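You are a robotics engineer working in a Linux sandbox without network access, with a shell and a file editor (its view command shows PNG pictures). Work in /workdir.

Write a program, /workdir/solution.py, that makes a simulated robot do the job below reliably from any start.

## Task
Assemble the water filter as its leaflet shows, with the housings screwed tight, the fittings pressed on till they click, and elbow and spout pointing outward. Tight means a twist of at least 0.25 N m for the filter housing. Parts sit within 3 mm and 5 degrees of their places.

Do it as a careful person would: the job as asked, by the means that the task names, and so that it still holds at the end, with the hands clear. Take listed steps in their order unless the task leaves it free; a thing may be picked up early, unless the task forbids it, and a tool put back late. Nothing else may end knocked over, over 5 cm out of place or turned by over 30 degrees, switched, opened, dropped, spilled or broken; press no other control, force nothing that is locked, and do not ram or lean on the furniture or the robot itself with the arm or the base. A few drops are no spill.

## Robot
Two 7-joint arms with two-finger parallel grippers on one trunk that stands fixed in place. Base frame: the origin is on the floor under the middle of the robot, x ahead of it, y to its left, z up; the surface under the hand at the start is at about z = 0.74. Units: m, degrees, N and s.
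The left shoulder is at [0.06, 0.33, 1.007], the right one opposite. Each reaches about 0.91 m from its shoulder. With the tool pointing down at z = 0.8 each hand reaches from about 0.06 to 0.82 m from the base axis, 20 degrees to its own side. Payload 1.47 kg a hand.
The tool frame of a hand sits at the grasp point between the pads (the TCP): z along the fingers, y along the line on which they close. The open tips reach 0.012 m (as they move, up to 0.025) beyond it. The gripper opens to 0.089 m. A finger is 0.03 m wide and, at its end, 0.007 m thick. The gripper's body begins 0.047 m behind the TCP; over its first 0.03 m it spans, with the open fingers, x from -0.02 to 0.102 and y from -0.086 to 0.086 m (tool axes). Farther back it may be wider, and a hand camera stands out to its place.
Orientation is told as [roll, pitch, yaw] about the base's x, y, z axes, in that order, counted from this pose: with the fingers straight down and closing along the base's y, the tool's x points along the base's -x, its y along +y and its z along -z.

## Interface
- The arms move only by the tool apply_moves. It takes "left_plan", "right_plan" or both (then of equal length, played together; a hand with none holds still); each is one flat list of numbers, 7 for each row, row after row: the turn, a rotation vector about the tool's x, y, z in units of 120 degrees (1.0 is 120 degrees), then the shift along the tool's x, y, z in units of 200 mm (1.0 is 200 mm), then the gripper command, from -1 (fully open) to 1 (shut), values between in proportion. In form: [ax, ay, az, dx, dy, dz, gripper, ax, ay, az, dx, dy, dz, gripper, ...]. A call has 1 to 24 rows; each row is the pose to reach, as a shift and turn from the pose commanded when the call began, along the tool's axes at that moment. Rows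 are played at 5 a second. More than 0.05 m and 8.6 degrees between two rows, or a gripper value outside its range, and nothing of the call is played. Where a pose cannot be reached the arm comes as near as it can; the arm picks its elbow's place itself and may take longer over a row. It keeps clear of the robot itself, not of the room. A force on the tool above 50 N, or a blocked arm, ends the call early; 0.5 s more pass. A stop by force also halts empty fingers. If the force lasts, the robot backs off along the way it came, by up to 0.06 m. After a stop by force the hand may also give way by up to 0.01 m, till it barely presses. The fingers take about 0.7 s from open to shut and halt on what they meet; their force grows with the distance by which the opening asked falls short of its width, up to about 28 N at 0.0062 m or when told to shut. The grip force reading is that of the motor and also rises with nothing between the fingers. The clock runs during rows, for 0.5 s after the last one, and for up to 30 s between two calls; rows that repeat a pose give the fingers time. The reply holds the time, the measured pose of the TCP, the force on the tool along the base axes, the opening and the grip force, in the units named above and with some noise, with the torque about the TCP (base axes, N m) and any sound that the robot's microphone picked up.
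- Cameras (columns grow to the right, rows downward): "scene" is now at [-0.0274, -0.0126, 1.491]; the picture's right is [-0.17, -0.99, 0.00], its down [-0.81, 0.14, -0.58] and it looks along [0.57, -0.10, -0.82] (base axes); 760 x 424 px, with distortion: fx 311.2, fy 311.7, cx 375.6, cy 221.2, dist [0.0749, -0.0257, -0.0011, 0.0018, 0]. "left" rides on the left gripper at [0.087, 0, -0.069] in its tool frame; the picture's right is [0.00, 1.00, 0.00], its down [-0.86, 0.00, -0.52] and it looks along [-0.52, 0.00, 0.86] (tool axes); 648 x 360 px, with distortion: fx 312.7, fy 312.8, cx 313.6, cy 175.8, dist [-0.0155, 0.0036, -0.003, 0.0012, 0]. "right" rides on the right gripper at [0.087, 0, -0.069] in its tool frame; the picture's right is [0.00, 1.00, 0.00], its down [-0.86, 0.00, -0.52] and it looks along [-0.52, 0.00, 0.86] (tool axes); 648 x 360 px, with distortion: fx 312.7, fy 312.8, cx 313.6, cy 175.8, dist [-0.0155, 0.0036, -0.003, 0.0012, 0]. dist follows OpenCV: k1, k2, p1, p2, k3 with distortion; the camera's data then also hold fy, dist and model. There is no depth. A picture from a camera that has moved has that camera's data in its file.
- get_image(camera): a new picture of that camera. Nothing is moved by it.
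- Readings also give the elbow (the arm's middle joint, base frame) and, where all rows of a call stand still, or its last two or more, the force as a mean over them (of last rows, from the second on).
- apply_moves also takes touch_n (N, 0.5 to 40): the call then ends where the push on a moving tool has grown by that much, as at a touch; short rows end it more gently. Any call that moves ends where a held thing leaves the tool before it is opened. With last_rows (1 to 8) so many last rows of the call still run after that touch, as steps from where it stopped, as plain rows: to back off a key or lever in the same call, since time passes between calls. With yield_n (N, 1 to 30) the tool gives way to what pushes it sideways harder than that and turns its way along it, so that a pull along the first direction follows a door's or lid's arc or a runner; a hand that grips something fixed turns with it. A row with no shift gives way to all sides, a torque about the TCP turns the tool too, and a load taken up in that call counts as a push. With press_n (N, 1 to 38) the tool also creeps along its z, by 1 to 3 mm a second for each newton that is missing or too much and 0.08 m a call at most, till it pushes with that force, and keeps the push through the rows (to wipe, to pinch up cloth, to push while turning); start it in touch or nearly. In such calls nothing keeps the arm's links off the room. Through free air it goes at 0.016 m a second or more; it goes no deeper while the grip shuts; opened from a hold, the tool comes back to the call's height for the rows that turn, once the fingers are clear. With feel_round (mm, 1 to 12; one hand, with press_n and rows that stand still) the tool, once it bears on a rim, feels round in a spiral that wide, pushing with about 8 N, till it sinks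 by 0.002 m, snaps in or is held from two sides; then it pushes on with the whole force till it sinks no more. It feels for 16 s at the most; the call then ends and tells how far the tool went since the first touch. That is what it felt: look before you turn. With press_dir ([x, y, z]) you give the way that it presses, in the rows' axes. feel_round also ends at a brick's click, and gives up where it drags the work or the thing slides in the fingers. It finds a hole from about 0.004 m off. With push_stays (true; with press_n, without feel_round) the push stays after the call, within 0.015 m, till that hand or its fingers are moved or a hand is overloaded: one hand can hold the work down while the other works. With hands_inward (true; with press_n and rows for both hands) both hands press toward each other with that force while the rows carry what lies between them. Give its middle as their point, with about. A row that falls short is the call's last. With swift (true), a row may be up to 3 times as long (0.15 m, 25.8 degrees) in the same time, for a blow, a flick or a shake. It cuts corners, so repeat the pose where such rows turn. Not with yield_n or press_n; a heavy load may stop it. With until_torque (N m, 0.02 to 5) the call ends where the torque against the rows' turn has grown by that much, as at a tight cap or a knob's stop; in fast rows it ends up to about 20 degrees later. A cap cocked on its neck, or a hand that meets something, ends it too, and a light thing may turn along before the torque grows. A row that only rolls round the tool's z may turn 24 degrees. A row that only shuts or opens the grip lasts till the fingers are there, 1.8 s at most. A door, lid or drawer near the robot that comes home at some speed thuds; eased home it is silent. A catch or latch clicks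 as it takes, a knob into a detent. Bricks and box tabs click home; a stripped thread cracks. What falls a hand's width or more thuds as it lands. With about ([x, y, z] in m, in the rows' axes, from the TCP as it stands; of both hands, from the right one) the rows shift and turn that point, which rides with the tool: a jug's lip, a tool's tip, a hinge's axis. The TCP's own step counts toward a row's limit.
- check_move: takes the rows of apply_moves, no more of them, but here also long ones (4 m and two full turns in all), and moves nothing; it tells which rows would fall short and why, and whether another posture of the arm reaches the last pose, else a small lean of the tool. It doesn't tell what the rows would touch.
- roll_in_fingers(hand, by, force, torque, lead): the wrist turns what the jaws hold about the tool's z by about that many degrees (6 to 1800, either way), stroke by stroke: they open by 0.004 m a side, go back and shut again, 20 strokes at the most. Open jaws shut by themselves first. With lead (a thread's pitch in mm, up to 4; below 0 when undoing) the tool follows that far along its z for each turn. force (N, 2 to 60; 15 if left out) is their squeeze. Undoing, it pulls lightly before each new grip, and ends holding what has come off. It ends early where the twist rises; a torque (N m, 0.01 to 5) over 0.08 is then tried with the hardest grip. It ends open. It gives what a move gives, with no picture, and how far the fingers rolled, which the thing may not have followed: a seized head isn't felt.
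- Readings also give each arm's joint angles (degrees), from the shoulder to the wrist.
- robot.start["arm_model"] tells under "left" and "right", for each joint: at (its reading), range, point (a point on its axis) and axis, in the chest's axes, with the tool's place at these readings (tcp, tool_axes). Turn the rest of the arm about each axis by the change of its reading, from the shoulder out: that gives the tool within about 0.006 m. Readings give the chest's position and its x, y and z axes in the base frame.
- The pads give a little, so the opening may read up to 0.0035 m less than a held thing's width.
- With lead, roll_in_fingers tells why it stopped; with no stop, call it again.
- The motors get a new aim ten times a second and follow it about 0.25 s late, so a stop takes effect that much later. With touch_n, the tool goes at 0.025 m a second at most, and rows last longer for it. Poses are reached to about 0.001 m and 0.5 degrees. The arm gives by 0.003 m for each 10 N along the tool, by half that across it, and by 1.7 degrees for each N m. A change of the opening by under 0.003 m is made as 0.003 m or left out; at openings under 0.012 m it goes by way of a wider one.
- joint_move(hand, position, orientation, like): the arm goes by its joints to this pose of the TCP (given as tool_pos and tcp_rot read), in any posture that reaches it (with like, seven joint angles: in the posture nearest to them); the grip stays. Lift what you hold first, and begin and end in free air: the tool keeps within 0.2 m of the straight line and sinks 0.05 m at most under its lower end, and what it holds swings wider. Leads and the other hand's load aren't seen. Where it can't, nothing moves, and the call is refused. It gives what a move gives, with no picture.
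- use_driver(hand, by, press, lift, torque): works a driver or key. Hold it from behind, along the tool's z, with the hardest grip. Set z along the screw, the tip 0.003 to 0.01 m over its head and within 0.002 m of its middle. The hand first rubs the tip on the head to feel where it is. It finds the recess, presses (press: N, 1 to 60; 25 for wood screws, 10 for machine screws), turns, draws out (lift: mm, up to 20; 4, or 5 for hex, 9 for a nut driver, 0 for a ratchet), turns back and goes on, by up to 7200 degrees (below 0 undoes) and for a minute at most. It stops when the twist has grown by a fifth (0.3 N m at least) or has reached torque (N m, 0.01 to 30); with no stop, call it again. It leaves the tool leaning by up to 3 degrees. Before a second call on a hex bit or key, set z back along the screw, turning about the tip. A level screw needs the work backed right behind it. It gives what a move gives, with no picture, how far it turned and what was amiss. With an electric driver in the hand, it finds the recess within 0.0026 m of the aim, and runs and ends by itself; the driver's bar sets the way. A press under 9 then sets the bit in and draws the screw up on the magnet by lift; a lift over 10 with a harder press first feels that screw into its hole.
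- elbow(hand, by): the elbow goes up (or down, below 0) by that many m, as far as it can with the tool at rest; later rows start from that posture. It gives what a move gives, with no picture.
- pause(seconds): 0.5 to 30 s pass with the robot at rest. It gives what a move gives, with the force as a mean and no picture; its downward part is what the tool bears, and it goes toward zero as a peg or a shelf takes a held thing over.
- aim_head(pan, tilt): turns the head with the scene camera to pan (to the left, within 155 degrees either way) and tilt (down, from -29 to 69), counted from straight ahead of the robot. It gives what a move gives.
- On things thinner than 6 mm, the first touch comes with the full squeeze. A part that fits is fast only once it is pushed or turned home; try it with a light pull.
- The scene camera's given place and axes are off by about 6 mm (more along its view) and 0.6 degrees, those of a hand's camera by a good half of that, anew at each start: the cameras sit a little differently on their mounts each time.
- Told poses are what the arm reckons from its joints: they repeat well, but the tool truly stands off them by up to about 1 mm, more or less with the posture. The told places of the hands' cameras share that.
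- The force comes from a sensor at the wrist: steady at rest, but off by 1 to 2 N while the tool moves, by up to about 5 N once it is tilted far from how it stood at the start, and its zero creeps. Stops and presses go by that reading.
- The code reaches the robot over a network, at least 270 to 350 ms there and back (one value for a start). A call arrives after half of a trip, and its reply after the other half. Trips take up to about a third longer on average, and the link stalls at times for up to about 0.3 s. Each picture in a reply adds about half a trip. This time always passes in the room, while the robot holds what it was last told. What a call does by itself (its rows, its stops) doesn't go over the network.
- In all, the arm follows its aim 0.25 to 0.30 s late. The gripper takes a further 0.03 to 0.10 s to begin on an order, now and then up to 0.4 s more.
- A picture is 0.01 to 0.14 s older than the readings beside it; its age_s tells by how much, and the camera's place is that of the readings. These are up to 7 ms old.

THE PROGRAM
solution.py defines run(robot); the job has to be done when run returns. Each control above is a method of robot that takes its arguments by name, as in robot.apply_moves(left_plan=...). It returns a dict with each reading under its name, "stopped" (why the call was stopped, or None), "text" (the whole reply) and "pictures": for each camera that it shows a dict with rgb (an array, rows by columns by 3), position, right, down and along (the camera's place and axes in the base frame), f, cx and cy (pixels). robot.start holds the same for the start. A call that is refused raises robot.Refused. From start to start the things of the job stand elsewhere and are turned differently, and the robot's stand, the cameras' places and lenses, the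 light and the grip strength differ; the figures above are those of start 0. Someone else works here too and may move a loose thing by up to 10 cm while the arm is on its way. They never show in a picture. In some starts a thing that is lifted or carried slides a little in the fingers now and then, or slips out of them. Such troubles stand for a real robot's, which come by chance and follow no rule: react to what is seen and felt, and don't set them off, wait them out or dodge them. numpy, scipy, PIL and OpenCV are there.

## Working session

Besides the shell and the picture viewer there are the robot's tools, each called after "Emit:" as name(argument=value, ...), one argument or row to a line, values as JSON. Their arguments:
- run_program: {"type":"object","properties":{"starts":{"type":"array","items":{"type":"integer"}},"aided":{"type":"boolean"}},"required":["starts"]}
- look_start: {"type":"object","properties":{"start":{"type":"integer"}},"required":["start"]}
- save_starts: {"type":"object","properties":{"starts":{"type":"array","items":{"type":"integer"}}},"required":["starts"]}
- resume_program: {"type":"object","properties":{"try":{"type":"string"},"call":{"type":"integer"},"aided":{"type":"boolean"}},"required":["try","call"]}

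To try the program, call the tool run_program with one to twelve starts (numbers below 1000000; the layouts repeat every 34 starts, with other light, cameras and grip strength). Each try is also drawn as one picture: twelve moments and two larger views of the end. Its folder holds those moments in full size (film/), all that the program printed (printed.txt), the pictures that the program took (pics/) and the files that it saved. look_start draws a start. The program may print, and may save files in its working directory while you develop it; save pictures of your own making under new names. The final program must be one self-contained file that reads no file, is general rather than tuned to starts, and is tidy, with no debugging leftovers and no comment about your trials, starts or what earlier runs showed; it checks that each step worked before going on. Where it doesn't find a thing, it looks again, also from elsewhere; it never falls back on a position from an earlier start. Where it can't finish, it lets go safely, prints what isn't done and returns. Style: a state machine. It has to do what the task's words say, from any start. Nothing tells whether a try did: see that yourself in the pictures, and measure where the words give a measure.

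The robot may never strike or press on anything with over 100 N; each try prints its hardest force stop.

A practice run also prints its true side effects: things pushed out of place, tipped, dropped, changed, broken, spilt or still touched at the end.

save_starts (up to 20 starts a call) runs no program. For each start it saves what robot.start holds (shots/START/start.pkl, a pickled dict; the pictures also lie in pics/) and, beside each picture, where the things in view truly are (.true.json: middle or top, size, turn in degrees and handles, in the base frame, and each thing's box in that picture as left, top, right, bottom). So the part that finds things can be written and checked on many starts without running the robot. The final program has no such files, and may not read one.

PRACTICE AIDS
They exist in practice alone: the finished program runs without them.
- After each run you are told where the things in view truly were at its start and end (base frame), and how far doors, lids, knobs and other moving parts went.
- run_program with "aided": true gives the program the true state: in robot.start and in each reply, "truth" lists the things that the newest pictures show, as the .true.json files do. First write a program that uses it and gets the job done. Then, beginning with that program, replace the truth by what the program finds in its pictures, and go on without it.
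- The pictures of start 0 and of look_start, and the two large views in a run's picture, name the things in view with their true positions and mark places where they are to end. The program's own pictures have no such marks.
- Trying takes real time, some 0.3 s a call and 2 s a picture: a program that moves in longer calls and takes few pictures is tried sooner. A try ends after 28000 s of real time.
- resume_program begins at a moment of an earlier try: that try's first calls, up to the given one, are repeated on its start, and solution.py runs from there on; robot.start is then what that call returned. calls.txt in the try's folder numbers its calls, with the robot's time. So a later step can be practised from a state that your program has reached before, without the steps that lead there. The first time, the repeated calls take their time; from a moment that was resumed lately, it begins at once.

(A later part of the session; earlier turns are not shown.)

View /workdir/view/a.png

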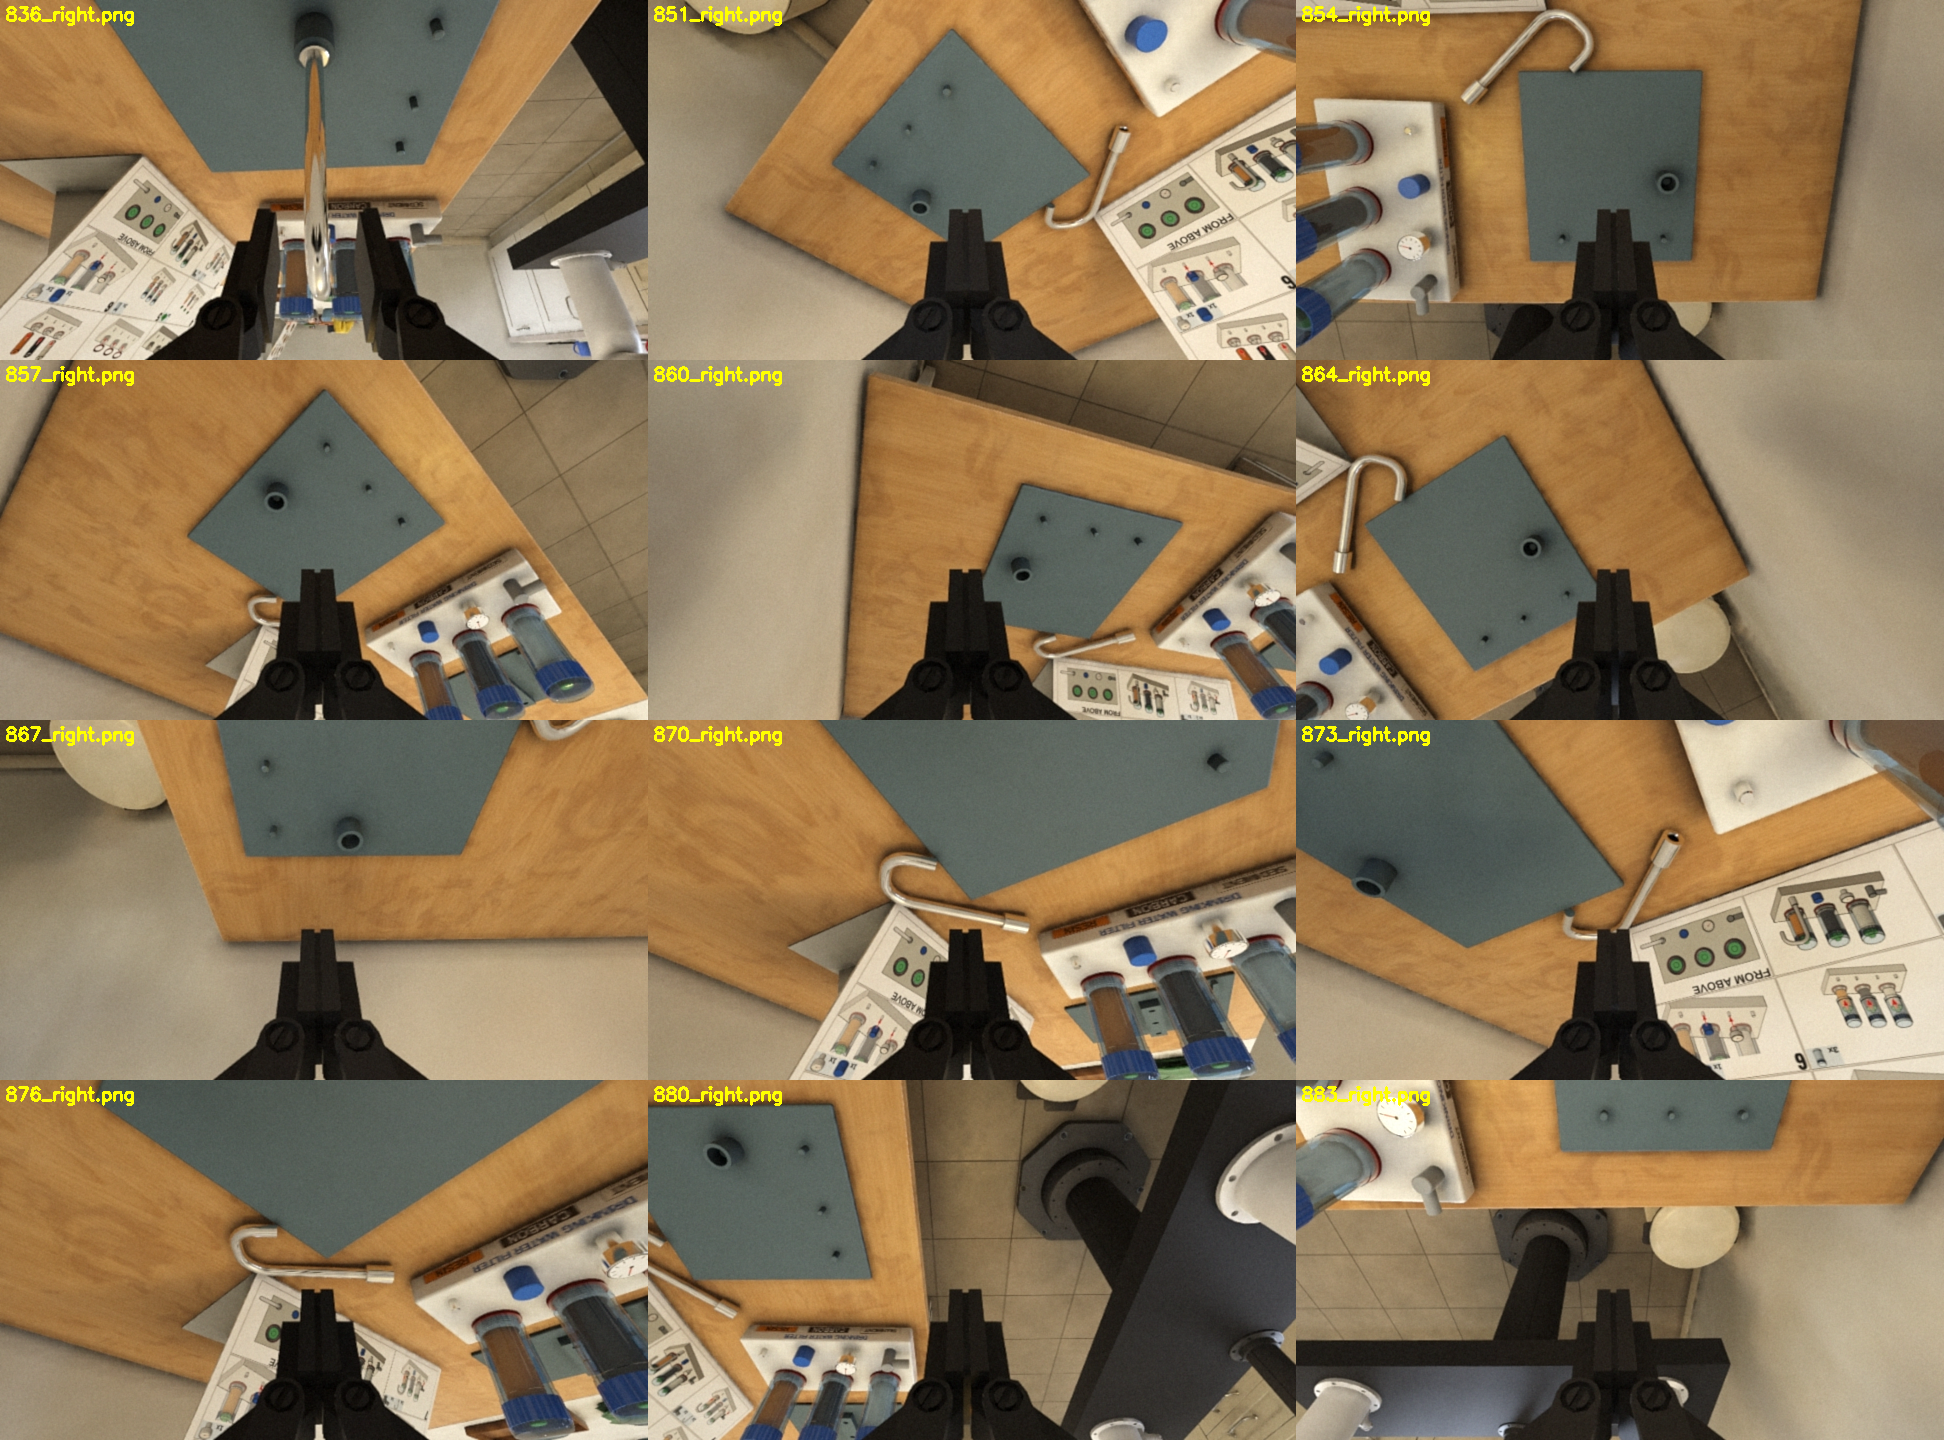

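```bash
cd /workdir && cat src/60_grasps.py src/65_planner.py
```

```text
# --------------------------------------------------------------------------------------------
# Ways to hold each part, and the places where the parts belong
# --------------------------------------------------------------------------------------------

# A hold is a line on the part that comes between the pads.  `sides` are the turns of the tool, from
# pointing down the part's axis, at which the pads fit it.  A round part needs just one of them.
Hold = namedtuple("Hold", "start end width sides cost")
Grasp = namedtuple("Grasp", "tool width opening cost")  # the tool's pose in the frame of the part

HOVER = 60.0  # how far the hand stands back before and after a grasp
ROUND, FLANKS, FRONTS, ENDS = turn(Z, [0]), turn(Z, [0, 180]), turn(Z, [90, 270]), turn(X, [90, 270])
ALL_SIDES = turn(Z, np.arange(0, 360, 45))
CARTRIDGE_HOLDS = [Hold((0, 0, 0), (0, 0, 100), 37.6, ROUND, 0)]
HOLDS = {
    "sediment": CARTRIDGE_HOLDS, "carbon": CARTRIDGE_HOLDS, "resin": CARTRIDGE_HOLDS,
    "plug": [Hold((0, 0, 16.2), (0, 0, 30), 15.5, ROUND, 0), Hold((0, 0, 11), (0, 0, 17), 35.4, ROUND, 2)],
    "housing": [Hold((0, 0, 94), (0, 0, 116), 56, ROUND, 0), Hold((0, 0, 15), (0, 0, 93), 55.5, ROUND, 1)],
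    "gauge": [Hold((0, 0, 21), (0, 0, 34), 34, ROUND, 0)],
    "knob": [Hold((0, 0, 0), (0, 0, 24), 27.5, ROUND, 0)],
    "elbow": [Hold((0, 0, 0), (0, 0, 32), 20, FLANKS, 0), Hold((12, 0, 16), (12, 0, 30), 44, FRONTS, 0.5),
              Hold((-8, 0, 16), (8, 0, 16), 32, ENDS, 1)],
    "spout": [Hold((0, 0, 112), (6, 0, 156), 12, FLANKS, 0), Hold((0, 0, 72), (0, 0, 135), 12, ALL_SIDES, 1.5)],
}


@dataclass(eq=False)
class Step:
    """A part of the leaflet's stage, and its pose on the base.  The hand stops at some heights
    over that pose to look, and may let go where no more than `slack` is left to drop."""
    stage: int
    kind: str
    seat: np.ndarray
    stops: tuple
    slack: float = 0.0


STEPS = [
    *[Step(2, "ring", shift(*at, BASE_TOP), (46, 30), 21) for at in COLLARS],
    *[Step(3, kind, shift(*at, BASE_TOP), (50, 32)) for kind, at in zip(CARTRIDGES, COLLARS)],
    *[Step(4, "plug", shift(*at, BASE_TOP + 88), (36, 18), 4) for at in COLLARS],
    *[Step(5, "housing", shift(*at, BASE_TOP + 11), (125, 20)) for at in COLLARS],
    *[Step(6, kind, shift(*STUDS[kind], BASE_TOP), (38, 20)) for kind in ("gauge", "knob")],
    Step(7, "elbow", shift(*STUDS["elbow"], BASE_TOP) @ turn(Z, 180), (38, 20)),
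    Step(7, "spout", shift(*STUDS["spout"], BASE_TOP), (38, 20)),
]
FITTINGS = tuple(STUDS)
THREAD_DEPTH, THREAD_PITCH = 6.0, 2.0
END_FOR_END = shift(z=124) @ turn(X, 180)  # turns a housing over
TAMP_OPENING, TAMP_DRAG = 49, 6.0
RING_CAUGHT = [turn(Z, azimuth) @ shift(z=13.5) @ turn(X, lean) @ shift(z=-2.7) for azimuth in range(0, 360, 60) for lean in (13.5, 23)]


def ring_grasps():
    """The soft ring is taken by its wall, so that it stays round.  The hand may lean outward
    about the edge of the inner finger."""
    tool = shift(y=4.6, z=tip_depth(9)) @ TOOL_DOWN
    return [Grasp(shift(y=18.4, z=1) @ turn(X, -lean) @ tool @ turn(Z, roll), 9, opening, cost + lean / 16)
            for lean in (0, 8, 16) for roll in (0, 180) for opening, cost in ((18, 0), (15, 1))]


@functools.cache
def grasps_of(kind):
    """All grasps that put enough of a hold between the pads, leave the rest of the part free, and
    let the fingers be drawn clear of it."""
    if kind == "ring":
        return ring_grasps()
    body, found = Body(kind, np.eye(4)), []
    points = np.vstack([skin(solid, 3) for solid in body.solids])
    for hold in HOLDS[kind]:
        length, tip = int(norm(np.subtract(hold.end, hold.start))), tip_depth(hold.width)
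        line = np.linspace(hold.start, hold.end, length + 1)
        anchors = line[[length // 2]] if length < 25 else line[np.linspace(8, length - 8, 1 + length // 16).astype(int)]
        for anchor, side, lean, across, depth in itertools.product(anchors, hold.sides, range(-165, 181, 15),
                                                                   (0, -6, 6, -11, 11), (1.5, 4, 7, 11, 17)):
            tool = frame(origin=anchor) @ side @ turn(Y, lean) @ TOOL_DOWN @ shift(-across, 0, depth - tip)
            x, _, z = moved(inverse(tool), line).T
            contact = np.count_nonzero((np.abs(x) < 13.5) & (z < tip - 1.5) & (z > tip - 34))
            x, y, z = moved(inverse(tool), points).T
            fouled = np.any((np.abs(x) < 16.5) & ((z < tip + 1.5) & (np.abs(y) > hold.width / 2 + 0.6) | (z < 30 - HOVER)))
            if contact > 5 and not fouled and body.ball_gaps(placed_balls(tool, palm_balls(hold.width + 6)), 1).min() > 0:
                cost = hold.cost + 14 / min(contact, 26) + abs(across) / 16 + 1.5 / depth
                found += [Grasp(tool, hold.width, hold.width + 20, cost), Grasp(tool, hold.width, hold.width + 10, cost + 1)]
    return found


def seat_spins(kind):
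    """The turns in which a part may go to its place."""
    spins = turn(Z, np.zeros(1) if kind in SIDED else np.arange(0, 360, 15))
    if kind in CARTRIDGES:
        return np.concatenate([spins, spins @ shift(z=2 * Body(kind, np.eye(4)).middle[2]) @ turn(X, 180)])
    return spins


def lowered(body, poses):
    """Poses shifted so that the body's middle is over the origin and its lowest point at zero."""
    poses = frame(origin=-point_of(poses, body.middle)) @ poses
    return raised(poses, -moved(poses, body.skin)[..., 2].min(1))


def stances(body):
    """The ways in which a part can rest, the most upright first, each as a stack of lowered poses
    that differ in heading."""
    for lean in sorted({lean for lean in REST_TILTS.get(body.kind, (0, 90)) if lean <= 90}):
        poses = turn(Y, lean) @ turn(Z, (0,) if lean == 0 else (90, 270) if body.kind in SIDED else (0, 180))
        if lean == 0 and body.kind in CARTRIDGES:
            poses = np.concatenate([poses, turn(X, 180) @ poses])
        yield lowered(body, (turn(Z, np.arange(0, 360, 30))[:, None] @ poses).reshape(-1, 4, 4))


def rest_slack(kind):
    """How far over the table a part may be when the fingers that set it down touch first."""
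    return 8.0 if kind == "ring" else 1.5


def load_balls(kind, in_hand):
    """A held part as balls in the frame of the tool."""
    return balls(moved(in_hand, np.vstack([skin(solid, 12) for solid in SHAPES[kind]])), 2)


# --------------------------------------------------------------------------------------------
# Planning for one arm
# --------------------------------------------------------------------------------------------

LIFT, LET_GO, NARROW, MOST_LEAN = 45.0, 9.0, 16.0, 80.0
TRUNK = Body("trunk", np.eye(4), [slab(240, 480, 0, 1080, "black"), slab(200, 200, 1080, 1600, "black")])
MARGINS = {"base": 0.7, "ring board": 0.3, "spout board": 0.3, "leaflet": 10, "spout": 4, "trunk": 10}

Goals = namedtuple("Goals", "poses costs height by_sight")  # poses for a part; from how high and how it is lowered
Move = namedtuple("Move", "cost tool joints")
Plan = namedtuple("Plan", "cost grasp pick place")
Strokes = namedtuple("Strokes", "cost tool joints angle")
NO_MOVE = Move(np.inf, None, None)


def backed(tools, distance):
    return tools @ shift(z=-distance)


def lean_cost(tools):
    return (angle_between(tools[..., :3, 2], -Z) / 40) ** 2


def slant_of(grasp):
    """Grasps of one slant differ only in where along the part and how deep they take hold."""
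    return grasp.width, *np.round(grasp.tool[:3, :3], 1).flat


def blindness(kind, grasp, upside_down):
    """The cost of a grasp with which the hand's camera has not the place under the held part in
    its picture, or does not see the foot of a tall part from the side."""
    body, camera = Body(kind, np.eye(4)), grasp.tool @ CAMERA_IN_TOOL
    if upside_down:
        camera = turned_about(camera, turn(X, 180), body.middle)
    _, down, along = point_of(inverse(camera), -25 * Z)
    eye, foot = camera[:3, 3], body.skin[body.skin[:, 2] < 25]
    hidden = body.half[2] > 30 and (angle_between(eye, Z) < 17 or np.mean(body.hides(eye, foot)) > 0.85)
    return 5 * hidden + 3 * (abs(down) > 0.52 * along)


class Planner:
    """Rates and chooses moves of one arm while the other one is parked."""

    def __init__(self, scene, arm):
        self.chain, self.joints, self.table = arm.chain, arm.joints, scene.table
        self.bodies, self.mounted = [TRUNK, *scene.obstacles()], scene.mounted
        self.other = arm.other.chain.bulk(arm.other.parked)[0]

    def gaps(self, spheres, far=20.0, ignore=()):
        """For each row of balls, its gap to each obstacle beyond that obstacle's margin."""
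        gaps = [(spheres[..., 2] - spheres[..., 3]).min(1) - TABLE - 0.3,
                (spheres[..., 1] - spheres[..., 3]).min(1) - self.table[0, 1]]
        if len(spheres) == 0:
            return np.zeros((0, 2))
        low, high = (spheres[..., :3] - spheres[..., 3:]).min((0, 1)), (spheres[..., :3] + spheres[..., 3:]).max((0, 1))
        for body in self.bodies:
            margin, extent = MARGINS.get(body.kind, 2.0), np.abs(body.pose[:3, :3]) @ body.half
            if body not in ignore and (np.abs(body.centre - (low + high) / 2) < (high - low) / 2 + extent + far + margin).all():
                gaps.append(body.ball_gaps(spheres, far + margin).min(1) - margin)
        return np.minimum(np.transpose(gaps), far)

    def link_gaps(self, joints, far=20.0, ignore=()):
        """The least gap of the arm's links and hand from the room and from the other arm."""
        own = self.chain.bulk(joints)
        apart = (norm(own[:, :, None, :3] - self.other[:, :3]) - own[:, :, None, 3] - self.other[:, 3]).min((1, 2))
        return np.minimum(self.gaps(own[:, 4:-3], far + 10, ignore).min(1), apart) - 10

    def rate(self, stations, ignore=()):
        """The cost of each of many moves, and the joint angles at which it begins.  A move is a
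        list of stations, each with stacks of tool poses and of openings; the first two and the
        last are its farthest.  The costs tell of strained joints and of narrow gaps, and are
        infinite where a move cannot be made."""
        first, cost = self.chain.solve(stations[0][0])
        postures, crowding = [first], np.zeros(len(cost))
        for tools, _ in stations[1:]:
            live, joints = np.flatnonzero(np.isfinite(cost)), postures[-1].copy()
            if len(live):
                joints[live], miss = self.chain.descend(tools[live], joints[live], 5)
                cost[live] = np.maximum(cost[live], self.chain.strain(joints[live], miss))
                postures.append(joints)
        for tools, openings in stations[::-1]:
            live = np.flatnonzero(np.isfinite(cost + crowding))
            if len(live):
                hands = np.array([hand_balls(opening) for opening in np.broadcast_to(openings, len(cost))[live]])
                gaps = self.gaps(placed_balls(tools[live], hands), 12, ignore)
                crowding[live] = np.maximum(crowding[live], np.where(gaps.min(1) > 0, np.sum((1 - gaps / 12) ** 4, 1) * 2, np.inf))
        live = np.flatnonzero(np.isfinite(cost + crowding))
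        if len(live):
            gaps = np.min([np.minimum(self.link_gaps(joints[live]), 20) for joints in postures[:2] + postures[2:][-1:]], 0)
            cost[live] += np.where(gaps > 0, 3 * (1 - gaps / 20) ** 2, np.inf)
        return cost + crowding, first

    def travel_cost(self, joints, start):
        return np.abs(joints - start).max(-1) / 400

    def lift_for(self, body):
        """How far a part has to rise to be clear of the seated parts that stand in it."""
        inside = [other for other in self.mounted if body.gap(other.centre[None])[0] < 0]
        return max([LIFT, *(other.centre[2] + other.half[2] + 12 - body.bottom for other in inside)])

    def rate_picks(self, body, tools, widths, openings, lift=LIFT):
        cost, joints = self.rate([(backed(tools, HOVER), openings), (raised(tools, lift), widths), (raised(tools, lift / 2), widths),
                                  (backed(tools, 35), openings), (backed(tools, 15), openings), (tools, widths), (tools, openings)], [body])
        return cost + self.travel_cost(joints, self.joints), joints

    def rate_rests(self, body, poses, slants):
        """How hard it would be to take a part from each of some resting poses.  Grasps of the given
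        slants are tried first, at their costs, then those that come most nearly from its top."""
        def liking(grasp):
            return grasp.cost + slants.get(slant_of(grasp), 12 + 3 * lean_cost(grasp.tool))

        cost, grasps = np.full(len(poses), np.inf), sorted(grasps_of(body.kind), key=liking)
        for facing in np.unique(np.round(poses[:, 2, :3], 1), axis=0):
            alike, usable = np.flatnonzero(norm(poses[:, 2, :3] - facing) < 0.1), {}
            for grasp in grasps:
                tool = poses[alike[0]] @ grasp.tool
                if tool[2, 2] < -0.45 and abs(tool[2, 1]) < 0.1 and slant_of(grasp) not in usable:
                    hand = placed_balls(tool, hand_balls(grasp.width))
                    if (hand[:, 2] - hand[:, 3]).min() > moved(poses[alike[0]], body.skin)[:, 2].min() + 0.5:
                        usable[slant_of(grasp)] = grasp
                if len(usable) == 4:
                    break
            for grasp in usable.values():
                tools = poses[alike] @ grasp.tool
                effort = self.rate_picks(body, tools, grasp.width, grasp.opening)[0] + lean_cost(tools)
                cost[alike] = np.minimum(cost[alike], effort + liking(grasp))
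        return cost

    def best_place(self, body, grasp, goals, start):
        """The best way to lower a held part to one of some goals, let go and draw back."""
        tools = goals.poses @ grasp.tool
        upright = angle_between(tools[:, :3, 2], -Z) < MOST_LEAN
        if not upright.any():
            return NO_MOVE
        tools, extra = tools[upright], np.broadcast_to(goals.costs, len(upright))[upright]
        if goals.by_sight:
            extra = extra + blindness(body.kind, grasp, goals.poses[upright][0, 2, 2] < 0)
        lowering = [(raised(tools, goals.height * share), grasp.width) for share in (1, 0.66, 0.33, 0)]
        leaving = [(backed(tools, distance), grasp.width + LET_GO) for distance in (HOVER, 30, 12, 0)]
        cost, joints = self.rate([station for pair in zip(lowering, leaving) for station in pair], [body])
        cost = cost + extra + lean_cost(tools) + self.travel_cost(joints, start)
        return Move(cost.min(), tools[cost.argmin()], joints[cost.argmin()])

    def rate_slants(self, body, goals):
        """The slants of grasp with which a part can be set at one of some goals, and their costs."""
        costs, tries = {}, Counter()
        for grasp in sorted(grasps_of(body.kind), key=lambda grasp: grasp.cost):
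            slant = slant_of(grasp)
            if slant not in costs and tries[slant] < 3:
                tries[slant] += 1
                cost = self.best_place(body, grasp, goals, self.joints).cost
                costs.update({slant: cost} if np.isfinite(cost) else {})
        return costs

    def best_plan(self, body, goals, barred, spoiled, limit):
        """The best grasp with which a part can be picked up and set at one of some goals, if it
        costs less than a limit.  Tool poses like the barred ones, and spoiled slants, cost more."""
        grasps, best = grasps_of(body.kind), Plan(limit, None, None, None)
        pose, spins = body.pose, np.eye(4)[None]
        if body.kind not in SIDED:
            spins = turn(Z, azimuth_of(pose[2]) + np.arange(0, 360, 15))
        local, slants = np.array([grasp.tool for grasp in grasps]), [slant_of(grasp) for grasp in grasps]
        tools = (pose @ spins)[None] @ local[:, None]
        leans = np.degrees(np.arccos(np.clip(-(local[:, :3, 2] @ goals.poses[:, 2, :3].T).min(1, initial=1), -1, 1)))
        hope = np.array([[grasp.cost + 1.5 * spoiled[slant]] for grasp, slant in zip(grasps, slants)])
        hope = hope + lean_cost(tools) + (tools[..., 2, 1] / 0.3) ** 2
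        bound = hope + np.where(leans < MOST_LEAN, (leans / 40) ** 2, np.inf)[:, None]
        bound[(tools[..., 2, 2] > -0.4) | (np.abs(tools[..., 2, 1]) > 0.75)] = np.inf
        for tool in barred:
            bound += 3 * ((norm(tools[..., :3, 3] - tool[:3, 3]) < 12) & (np.sum(tools[..., :3, :3] * tool[:3, :3], (-1, -2)) > 2.8))
        places, tries = {}, Counter()
        while bound.min() + 0.7 < best.cost:
            batch = np.argsort(bound, None)[:min(200, np.isfinite(bound).sum())]
            numbers, sides = np.unravel_index(batch, bound.shape)
            widths, openings = np.array([grasps[number][1:3] for number in numbers]).T
            costs, joints = self.rate_picks(body, tools[numbers, sides], widths, openings, self.lift_for(body))
            hopes, bound[numbers, sides] = costs + bound[numbers, sides], np.inf
            for i in np.argsort(hopes):
                number, pick = numbers[i], Move(costs[i], tools[numbers[i], sides[i]], joints[i])
                key = grasps[number].tool.tobytes()
                if hopes[i] + 0.2 < best.cost and key not in places and tries[slants[number]] < 8:
                    places[key] = self.best_place(body, grasps[number], goals, pick.joints)
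                    tries[slants[number]] += 1
                total = hopes[i] - (leans[number] / 40) ** 2 + places.get(key, NO_MOVE).cost
                if total < best.cost:
                    best = Plan(total, grasps[number], pick, places[key])
            bound[[tries[slant] == 8 for slant in slants]] = np.inf
        return best if best.grasp else None

    def best_strokes(self, housing):
        """The grasp on a housing's band that allows the longest, easiest turns."""
        best, headings = Strokes(np.inf, None, None, 0), -np.arange(0, 540, 7.5)
        for lean in (0, 12, -12, 24, -24, 36, -36):
            if abs(lean) / 8 + 1 > best.cost:
                break
            tools = housing.pose @ shift(z=105.5) @ turn(Z, headings) @ turn(Y, lean) @ TOOL_DOWN @ shift(z=14 - tip_depth(56))
            cost, joints = self.rate([(tools, 68), (raised(tools, -THREAD_DEPTH), 68), (raised(tools, -THREAD_DEPTH), 56)], [housing])
            entry, _ = self.rate([(backed(tools, distance), 68) for distance in (40, 20, 0)], [housing])
            smooth = (np.abs(np.diff(joints, axis=0)).max(1) < 20) & (np.abs(joints[1:, 6]) < 140) & (np.abs(joints[:-1, 6]) < 140)
            for first, steps in itertools.product(range(48), (4, 6, 8, 12, 16, 20, 24)):
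                total = abs(lean) / 8 + 24 / steps + cost[first:first + steps + 1].max() + 0.2 * entry[first]
                if smooth[first:first + steps].all() and total < best.cost:
                    best = Strokes(total, tools[first], joints[first], 7.5 * steps)
        return best

    def best_view(self, target, distance, earlier):
        """The best place from which to look at a point, away from the eyes of earlier views."""
        poses = grid(np.arange(0, 360, 15), (12, 24, 36, 48))
        tools = looking_at(target, distance, *poses.T)
        cost, joints = self.rate([(tools, FULL_OPENING), (raised(tools, -30), FULL_OPENING)])
        eyes = point_of(tools, CAMERA_IN_TOOL[:3, 3])
        for body in self.bodies:
            cost = cost + 2 * body.hides(target + 12 * Z, eyes) * (body.gap((target + 12 * Z)[None]) > 0)
        for eye in earlier:
            cost = cost + 6 * np.maximum(0, 1 - angle_between(eyes - target, eye - target) / 45)
        cost = cost + 3 * self.travel_cost(joints, self.joints) + lean_cost(tools)
        return Move(cost.min(), tools[cost.argmin()], joints[cost.argmin()])

    def clearance(self, joints, spheres, far, loaded):
        """The room around the arm and around some balls in its tool frame, for a stack of postures.
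        A load is kept over the table.  The robot itself keeps the links off its trunk."""
        tools = self.chain.forward(joints)[0]
        gaps = np.minimum(self.gaps(placed_balls(tools, spheres), far).min(1), self.link_gaps(joints, far, [TRUNK]))
        return np.minimum(gaps, tools[:, 0, 3] - self.table[0, 0] - far) if loaded else gaps

    def way_stations(self, goal):
        """Postures by which a way may go: above and behind the straight line, and around its ends."""
        shares, inward, up = grid((0, 0.5, 1), (0, 70, 170), (25, 60, 110, 180, 270)).T[..., None]
        seeds = self.joints + shares * (goal - self.joints)
        steps = unit((self.chain.shoulder - self.chain.forward(seeds)[0][:, :3, 3]) * (1, 1, 0)) * inward + Z * up
        seeds = np.vstack([seeds, np.repeat([self.joints, goal], 8, 0)])
        tools = frame(origin=np.vstack([steps, np.tile(45 * circle(8) + 15 * Z, (2, 1))])) @ self.chain.forward(seeds)[0]
        joints, miss = self.chain.descend(tools, seeds)
        return joints[(miss < 1) & ((joints > self.chain.limits[:, 0] + 3) & (joints < self.chain.limits[:, 1] - 3)).all(1)]

    def route(self, goal, spheres, room, loaded):
        """Postures through which the arm can go to a goal in straight lines of its joints, with
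        this much room except near the ends."""
        def has_room(joints, places):
            away = norm(places[:, None] - ends)
            leaving = end_gaps - 1.5 + 0.2 * np.maximum(away - 25, 0) - np.clip(away / 10, 0, 0.3 * np.maximum(end_gaps, 0))
            return self.clearance(joints, spheres, room, loaded) > np.minimum(leaving.min(1), room - 0.1)

        def passable(a, b):
            joints = np.linspace(nodes[a], nodes[b], 4 + int(np.abs(nodes[a] - nodes[b]).max() / 4))
            way = self.chain.forward(joints)[0][:, :3, 3]
            aside = norm(way - np.linspace(way[0], way[-1], len(way)))
            return aside.max() < 160 and way[:, 2].min() > min(way[[0, -1], 2]) - 35 and has_room(joints, way).all()

        nodes = np.vstack([self.joints, goal, self.way_stations(goal)])
        places = self.chain.forward(nodes)[0][:, :3, 3]
        ends, end_gaps = places[:2], self.clearance(nodes[:2], spheres, room, loaded)
        lengths = 150 + norm(places[:, None] - places) + np.abs(nodes[:, None] - nodes).max(2)
        queue, left = [(0.0, 0.0, [0])], {0, 1, *np.flatnonzero(has_room(nodes, places))}
        while queue:
            _, so_far, path = heapq.heappop(queue)
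            if path[-1] in left and (len(path) == 1 or passable(*path[-2:])):
                if path[-1] == 1:
                    return nodes[path[1:]]
                left.remove(path[-1])
                for node in left:
                    length = so_far + lengths[path[-1], node]
                    heapq.heappush(queue, (length + lengths[node, 1] * (node != 1), length, path + [node]))
        return None

    def stretches(self, goal, spheres, loaded):
        """The roomiest route to a goal, or None, as the last posture of each of its stretches and
        whether that stretch is narrow."""
        routes = (self.route(goal, spheres, room, loaded) for room in (35, 20, 8, 1))
        route, found = next((route for route in routes if route is not None), None), []
        if route is None:
            return None
        for start, end in itertools.pairwise([self.joints, *route]):
            way = np.linspace(start, end, 4 + int(np.abs(end - start).max() / 2))
            narrow = self.clearance(way, spheres, NARROW, False) < NARROW - 0.1
            narrow = ndimage.binary_closing(np.pad(narrow[:-1] | narrow[1:], 3), iterations=3)[3:-3]
            found += [(way[i + 1], narrow[i]) for i in range(len(narrow)) if i + 1 == len(narrow) or narrow[i] != narrow[i + 1]]
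        return found
```

```bash
cd /workdir && cat src/68_tasks.py src/55_scene.py
```

```text
# --------------------------------------------------------------------------------------------
# Choosing which arm moves which part, and where to
# --------------------------------------------------------------------------------------------

@dataclass
class Task:
    """A part to be moved: to the seat of a step or, with no step, to a free spot."""
    arm: "Arm"
    body: Body
    step: Step
    plan: Plan

    def __post_init__(self):
        self.slack = self.step.slack if self.step else rest_slack(self.body.kind)
        self.stops = self.step.stops if self.step else (LIFT + self.slack,)
        self.goal = raised(self.plan.place.tool, -self.slack) @ inverse(self.plan.grasp.tool)


def span(arm, *points):
    """How far out an arm has to reach for the farthest of some points."""
    return np.max([norm((point - arm.chain.shoulder)[..., :2]) for point in points], 0)


class Foreman:
    """Finds the next task for a step.  `barred` holds tool poses at which a grasp went wrong, and
    `spoiled` counts the slants of grasp with which a part then did not go into its seat."""

    def __init__(self, scene, arms):
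        self.scene, self.arms, self.barred = scene, arms, []
        self.spoiled, self.detours, self.tampings = Counter(), Counter(), Counter()

    def seat(self, step):
        return self.scene.base.pose @ step.seat

    def nearest_arm(self, point):
        return min(self.arms, key=lambda arm: span(arm, point))

    def seat_goals(self, step):
        return Goals(raised(self.seat(step), step.slack) @ seat_spins(step.kind), 0.0, step.stops[0] - step.slack, True)

    def spot_goals(self, body, stance, arm, step):
        """Poses of a part in a stance at free spots where an arm can set it down, and from which it
        can best be taken again, on to the seat of a step if there is one."""
        placer = self.nearest_arm(self.seat(step)[:3, 3]) if step else arm
        poses, room = self.scene.free_places(body, stance)
        cost = np.where(room > 25, (np.maximum(80 - room, 0) / 25) ** 2, np.inf)
        cost += (np.maximum(self.scene.table[0, 0] + 110 - poses[..., 0, 3], 0) / 40) ** 2
        cost[(norm(poses[..., :2, 3] - body.centre[:2]) < 100) & (step is None)] = np.inf
        for one in (arm, placer):
            cost += (np.maximum(np.abs(span(one, poses[..., :3, 3]) - 490) - 90, 0) / 60) ** 2
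        goals = []
        for column, costs in zip(poses.swapaxes(0, 1), cost.T):
            for _ in range(5):
                if np.isfinite(costs.min()):
                    goals.append(column[costs.argmin()])
                    costs[norm(column[:, :3, 3] - goals[-1][:3, 3]) < 80] = np.inf
        goals, planner = np.reshape(goals, (-1, 4, 4)), Planner(self.scene, placer)
        ease = np.minimum(planner.rate_rests(body, goals, planner.rate_slants(body, self.seat_goals(step)) if step else {}), 30)
        return Goals(raised(goals, rest_slack(body.kind)), np.sqrt(1 + ease - ease.min(initial=30)) - 1, LIFT, False)

    def is_covered(self, body):
        """Whether lifting a part would push another one."""
        points = moved(raised(body.pose, np.array([0, 6, 15, 30])), body.skin)
        gaps = [other.gap(points).min(1) for other in self.scene.loose() if other is not body]
        return any(gap[1:].min() < min(-2.5, gap[0] - 1) for gap in gaps)

    def blockers(self, step):
        """The loose parts that lie in the way into the seat of a step."""
        points = moved(raised(self.seat(step), np.arange(0, step.stops[0], 7)), SKINS[step.kind])
        return [other for other in self.scene.loose() if other.gap(points).min() < 0.5]

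    def direct(self, step, bodies, limit=np.inf):
        """The easiest way to take one of some parts straight to the seat of a step."""
        seat, best = self.seat(step)[:3, 3], None
        for body, arm in sorted(itertools.product(bodies, self.arms), key=lambda pair: span(pair[1], pair[0].centre, seat)):
            if span(arm, body.centre, seat) > 900 or best and limit < 4:
                break
            plan = Planner(self.scene, arm).best_plan(body, self.seat_goals(step), self.barred, self.spoiled, limit)
            if plan:
                best, limit = Task(arm, body, step, plan), plan.cost - 0.3
        return best

    def set_aside(self, body, step):
        """Ways to set a part down at a free spot, one for each stance."""
        for stance in stances(body):
            for arm in sorted(self.arms, key=lambda arm: span(arm, body.centre)):
                plan = span(arm, body.centre) < 950 and Planner(self.scene, arm).best_plan(
                    body, self.spot_goals(body, stance, arm, step), self.barred, Counter(), np.inf)
                if plan:
                    yield Task(arm, body, None, plan)
                    break

    def detour(self, step, bodies, limit):
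        """A way to set a part down so that it is then easier to take to its seat.  With no limit
        to the cost, a way that only brings it into a handier pose will do."""
        handier = None
        for body in bodies:
            for task in self.set_aside(body, step):
                before, body.pose = body.pose, task.goal
                onward = self.direct(step, [body], limit - 3 - task.plan.cost / 4)
                body.pose = before
                if onward:
                    return task
                if limit == np.inf and self.detours[body] < 2 and not handier:
                    handier = task
        return handier

    def clearing(self, bodies):
        """A way to move the first of some parts that can be moved out of the way."""
        for body in bodies:
            if self.detours[body] < 3 and not self.is_covered(body):
                for task in self.set_aside(body, None):
                    return task
        return None

    def making_room(self, step, even_spout):
        """A way to move aside a loose part that lies near the seat of a step or near a part for it."""
        def distance(other):
            places = [body.centre for body in self.scene.loose() if body.kind == step.kind and body is not other]
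            return other.gap(np.array([self.seat(step)[:3, 3], *places])).min()

        near = [other for other in self.scene.loose() if (even_spout or other.kind != "spout") and distance(other) < 130]
        return self.counted(step, self.clearing(sorted(near, key=distance))) if self.detours[step] < 8 else None

    def counted(self, step, detour):
        if detour:
            self.detours.update([step, detour.body])
        return detour

    def task_for(self, step):
        """The task that takes a part to the seat of a step, or else one that helps toward it."""
        blockers = self.blockers(step)
        bodies = [body for body in blockers or self.scene.loose() if body.kind == step.kind]
        if len(blockers) > min(1, len(bodies)):
            return self.counted(step, self.clearing(blockers))
        free = sorted((body for body in bodies if not self.is_covered(body)), key=lambda body: self.scene.base.gap(body.centre))
        strays = [body for body in free if self.scene.base.gap(body.centre) < body.reach]
        task = strays and self.direct(step, strays) or self.direct(step, free)
        if task and (task.plan.cost < 8 or self.detours[step]) or self.detours[step] > 7:
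            return task
        return self.counted(step, self.detour(step, free, task.plan.cost if task else np.inf)) or task

    def task_with(self, arm, step, grasp, tries):
        """What to do with the held part after some tries: take it to the seat of a step, or set it
        down in a stance or, at last, just as it hangs."""
        def choices():
            seat = [(step, self.seat_goals(step))] if step and not self.blockers(step) else []
            yield from seat if tries < 2 else []
            for stance in stances(body):
                yield None, self.spot_goals(body, stance, arm, step)
            yield from seat if tries < 5 else []
            yield None, self.spot_goals(body, lowered(body, turn(Z, np.arange(0, 360, 30)) @ arm.pose @ inverse(grasp.tool)), arm, None)

        body, planner = self.scene.held, Planner(self.scene, arm)
        for chosen, goals in choices():
            place = planner.best_place(body, grasp, goals, arm.joints)
            if np.isfinite(place.cost):
                return Task(arm, body, chosen, Plan(place.cost, grasp, None, place))
        return None

    def tamping(self, step):
        """A way to push down a ring that is caught on its collar, with a finger on either side."""
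        seat, best = self.seat(step)[:3, 3], None
        for ring in self.blockers(step) if step.kind == "ring" and self.tampings[step] < 6 else []:
            if ring.kind == "ring" and norm((ring.centre - seat)[:2]) < 8:
                downhill = 30 * ring.pose[:3, 2] + ring.centre - seat
                for arm, lean, aside in itertools.product(self.arms, (0, 12, -12, 24, -24), (0, 20, -20, 40, -40)):
                    tool = turn(Y, lean) @ TOOL_DOWN @ shift(x=13 * np.sign(lean), z=-tip_depth(TAMP_OPENING))
                    grasp = Grasp(tool, TAMP_OPENING, TAMP_OPENING, 0)
                    poses = frame(origin=seat + 6.5 * Z) @ turn(Z, azimuth_of(downhill) + aside + np.array([90, 270]))
                    place = Planner(self.scene, arm).best_place(ring, grasp, Goals(poses, 0.0, LIFT, False), arm.joints)
                    cost = place.cost + abs(aside) / 20 + abs(lean) / 12
                    if cost < (best.plan.cost if best else np.inf):
                        best = Task(arm, ring, step, Plan(cost, grasp, None, place))
        self.tampings[step] += best is not None
        return best


# --------------------------------------------------------------------------------------------
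# The model of the table
# --------------------------------------------------------------------------------------------

# What there is, in the order in which it is best looked for, and the edge support that proves it.
STOCK = {"base": (1, 0.37), "leaflet": (1, 0.33), "spout board": (1, 0.33), "ring board": (1, 0.33),
         "ring": (3, 0.6), "plug": (3, 0.56), "resin": (1, 0.6), "sediment": (1, 0.62), "carbon": (1, 0.58),
         "spout": (1, 0.3), "housing": (3, 0.34), "knob": (1, 0.64), "gauge": (1, 0.66), "elbow": (1, 0.6)}
WEAKLY = 0.72  # the share of that support which will do for a thing that is expected
SOUGHT_AS = {"leaflet": SHAPES["leaflet"][:1], "ring board": SHAPES["spout board"]}


class Scene:
    """Where everything is.  `mounted` holds the parts on the base with their poses on it, and
    `held` the part in a hand.  `hints` are places where missing things may be, `last_seen` their
    former poses and `faint` their best weak sightings.  A missing base stays an obstacle as a `ghost`."""

    def __init__(self, table):
        self.table, self.bodies, self.mounted, self.held = table, [], {}, None
        self.hints, self.ghosts, self.last_seen, self.faint = {}, [], {}, defaultdict(list)

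    def all_of(self, kind):
        return [body for body in self.bodies if body.kind == kind]

    def loose(self):
        return [body for body in self.without(*self.mounted) if body.kind not in FURNISHINGS]

    def without(self, *bodies):
        """What stands on the table, but for some bodies."""
        gone = (self.held, *bodies, *(() if self.all_of("base") else self.mounted))
        return [body for body in self.bodies if body not in gone]

    def obstacles(self):
        return [*self.without(), *self.ghosts]

    def missing(self):
        return [kind for kind, (count, _) in STOCK.items() if len(self.all_of(kind)) < count]

    @property
    def base(self):
        return self.all_of("base")[0]

    def assembly(self, pose, *but):
        """The base at some pose with the parts on it, as one body."""
        return Body("base", pose, SHAPES["base"] + [solid._replace(pose=seat @ solid.pose) for body, seat in self.mounted.items()
                                                    for solid in body.solids if body not in but])

    def move_base(self, pose):
        self.base.pose = shift(*pose[:2, 3], TABLE) @ turn(Z, heading(pose))
        for body, seat in self.mounted.items():
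            body.pose = self.base.pose @ seat

    def mount(self, body, seat):
        self.mounted[body], body.pose, body.freedom = seat, self.base.pose @ seat, FLAT

    def unmount(self, body):
        self.mounted.pop(body, None)
        body.freedom = FREE

    def lose(self, body):
        """Takes a thing that is not where it was thought to be out of the model."""
        if body.kind == "base":
            self.ghosts = [self.assembly(body.pose)]
        for board in self.all_of("spout board") if body.kind == "spout" else []:
            self.lose(board)
        self.bodies.remove(body)
        self.mounted.pop(body, None)
        self.hints[body.kind] = [body.centre, *self.hints.get(body.kind, [])]
        self.last_seen[body.kind] = body.pose

    def evidence(self, views, *unknown):
        return [Evidence(view, self.table, self.without(*unknown)) for view in views]

    def could_rest(self, body):
        """Whether a thing has room where it is sighted, and something to rest on.  What seems to
        be in or under the leaning leaflet is one of its drawings."""
        if any(leaflet.hides(body.centre + 500 * Z, body.centre[None] - 10 * Z)[0] for leaflet in self.all_of("leaflet")):
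            return body.kind in FURNISHINGS
        points = moved(body.pose, body.skin)
        gaps = [other.gap(points) for other in self.without() if other.kind != "leaflet"]
        return all(np.mean(gap < -4) < 0.15 for gap in gaps) and -8 < body.bottom - TABLE and np.min([points[:, 2] - TABLE, *gaps]) < 10

    def sightings(self, kind, views):
        """Sightings of a thing of this kind that is not in the model yet, likeliest first."""
        evidence, known = self.evidence(views), self.without()
        if kind in FURNISHINGS:
            shape = self.assembly(np.eye(4)) if kind == "base" else Body(kind, np.eye(4), SOUGHT_AS.get(kind))
            yield search_furnishing(shape, evidence, self.table, known)
            return
        if kind == "spout" and self.all_of("spout board"):
            yield search_holder(self.all_of("spout board")[0], evidence, known)
        for spots in coloured_places(Body(kind, np.eye(4)), evidence, self.table, 5):
            yield search_place(kind, spots, evidence, known, self.last_seen.get(kind))

    def add(self, body):
        if "board" in body.kind:
            body = Body("ring board" if body.centre[1] > np.mean(self.table[:, 1]) else "spout board", body.pose)
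        elif body.kind in FURNISHINGS:
            body = Body(body.kind, body.pose)
        if body.kind == "ring" and tilt(body.pose) > 90:
            body.pose = turned_over(body)
        self.bodies.append(body)
        self.faint[body.kind] = []
        if body.kind == "base":
            self.ghosts = []
            self.move_base(body.pose)

    def find(self, kind, views):
        """Adds one more thing of a kind, if the views show it.  Otherwise notes the best hints."""
        doubtful, needed = [], STOCK[kind][1]
        for found in self.sightings(kind, views):
            seen = 6 if kind in FURNISHINGS else min(6, coverage(found.body, views, self.without()))
            if found.support > WEAKLY * needed and found.match > 0.2 and seen > 1.5 and self.could_rest(found.body):
                if found.support > needed:
                    self.add(found.body)
                    return True
                self.faint[kind].append(found._replace(merit=found.merit * seen))
            doubtful.append((found.match * found.support, found.body.centre))
        self.hints[kind] = [centre for worth, centre in sorted(doubtful, key=lambda one: -one[0]) if worth > 0.08]
        return False

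    def settle(self, kind):
        """Takes the best weak sighting of a missing thing for true, if there is one."""
        best = max(self.faint[kind], key=lambda one: one.merit, default=None)
        if best:
            self.add(best.body)
        return best is not None

    def take_stock(self, views):
        """Looks for what is missing; each find explains some pixels and so helps the next."""
        tried = {}
        while todo := [kind for kind in self.missing() if tried.get(kind) != len(self.bodies)]:
            kind = min(todo, key=lambda kind: kind in tried and kind not in FURNISHINGS or tried.get(kind, 0) / 100)
            if not self.find(kind, views):
                tried[kind] = len(self.bodies)

    def confirm(self, body, view, freedom, mishaps=()):
        """Fits a part to a close view: tightly and loosely from its pose, and from what some mishaps
        would make of that.  False if the view does not show it near its place."""
        def fit(change, share, spans, bonus=0.0):
            one = sighting(body.at(body.pose @ change, share * freedom), evidence, others, spans)
            return one._replace(merit=one.support + 0.25 * one.match + bonus)

        evidence, others, still = self.evidence([view], body), self.without(body), np.eye(4)
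        found = max(fit(still, 0.3, (5, 3, 2), 0.04), fit(still, 1, (9, 4, 2)),
                    *(fit(change, 1, (5, 3, 2)) for change in mishaps), key=lambda one: one.merit)
        there = found.support > WEAKLY * STOCK[body.kind][1] and found.match > -0.15
        if there:
            body.pose = found.body.pose
        return there

    def vanished(self, view):
        """The loose parts whose places a view shows well, but empty."""
        return [body for body in self.loose() if clearness(view, body, self.without(body)) > 1.3 and body.kind != "spout"
                and colour_match(body, self.evidence([view], body))[0] < -0.3]

    def sight_base(self, view, seat, *but):
        """Fits the base to a close view of a seat.  Returns the base's pose as the view shows it,
        which shares the camera's errors with all else in that view, or None if it is not there."""
        whole = self.assembly(self.base.pose, *but)
        others = [*self.without(self.base, *self.mounted), *but]
        if len(outline_in_view(whole, view, others)[0]) < 40:
            return whole.pose
        before = (whole.pose @ seat)[:3, 3]
        if fit_edges(whole, [view], others, (3, 3, 1, 0.25, 0.25, 1), (9, 4, 2), frame(origin=before)) < 0.36:
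            return None
        seen = (whole.pose @ seat)[:3, 3]
        ray = unit(seen - view.eye)
        level = seen + ray * (before[2] - seen[2]) * ray[2] / max(ray[2] ** 2, 0.15)
        self.move_base(frame(origin=level) @ turn(Z, heading(whole.pose)) @ frame(origin=-seat[:3, 3]))
        return whole.pose

    def sight_held(self, view, tool, in_hand):
        """Fits the held part to a view from its hand.  Returns its pose in the hand, or None, and
        whether it has slid from where it was thought to be."""
        kind, grip = self.held.kind, tool @ shift(z=tip_depth(view.opening) - 8)
        shape, proof = Body(kind, tool @ in_hand, CLOSE_UPS.get(kind)), 0.24 if kind in CLOSE_UPS else 0.36
        loose = 3.0 * np.abs(in_hand[:3, 2]) * (kind == "elbow") + 2.0 * X * (kind == "ring")

        def fit(swung, spread, spans):
            variant = shape.at(grip @ turn(Y, swung) @ inverse(grip) @ shape.pose)
            return fit_edges(variant, [view], [], spread + np.r_[0, 0, 0, loose], spans, grip, 12), inverse(tool) @ variant.pose

        if len(outline_in_view(shape, view, [])[0]) < 20:
            return in_hand, False
        firm = fit(0, (1.5, 0.7, 1.2, 0.7, 1.5, 0.7), (5, 3, 2))
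        slid = fit(0, (6, 0.8, 6, 1.5, 8, 1.5), (16, 6, 3))
        if max(firm[0], slid[0]) < 1.4 * proof:
            slid = max(slid, *(fit(swung, (6, 0.8, 6, 1.5, 8, 1.5), (16, 6, 3)) for swung in (-60, -40, -20, 20, 40, 60)),
                       key=lambda one: one[0])
        has_slid = slid[0] > firm[0] + 0.06
        support, pose = slid if has_slid else firm
        return pose if support > proof else None, has_slid

    def free_places(self, body, stance):
        """Poses of a part in a stance on level ground all over the work's part of the table, by
        spot and heading, and the room around the part in each."""
        corner = np.array([self.table[0, 0], self.table[:, 1].mean() - 600])
        cells = grid(corner[0] + np.arange(0, 550, 5), corner[1] + np.arange(0, 1200, 5), [TABLE])
        ground = ground_under(cells, self.obstacles()).reshape(110, 240)
        taken = (ground > TABLE + 10) | (np.abs(cells[:, 1] - self.table[:, 1].mean()) > np.ptp(self.table[:, 1]) / 2 - 20).reshape(110, 240)
        taken[[0, -1]], taken[:, [0, -1]] = True, True

        def cell_of(points):
            return tuple(np.moveaxis(np.clip(np.rint((points[..., :2] - corner) / 5), 0, (109, 239)).astype(int), -1, 0))

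        for other in self.without(body):
            points = moved(other.pose, other.skin)
            taken[cell_of(points[points[:, 2] > TABLE + (10 if other.kind in FURNISHINGS else 0)])] = True
        spots = cells.reshape(110, 240, 3)[8:-8:4, 8:-8:4].reshape(-1, 3)
        footprint = moved(stance, body.skin[::len(body.skin) // 40 | 1]) * 1.15
        under = cell_of(spots[:, None, None] + footprint)
        room = np.where(np.ptp(ground[under], axis=-1) < 0.5, 5 * ndimage.distance_transform_edt(~taken)[under].min(-1), 0)
        spots[:, 2] = ground[cell_of(spots)]
        return frame(origin=spots[:, None]) @ stance, room
```

Emit:
save_starts(
  starts=[206],
)

```text
shots/206: start.pkl, pics/000_scene.true.json, pics/000_right.true.json, pics/000_left.true.json
```

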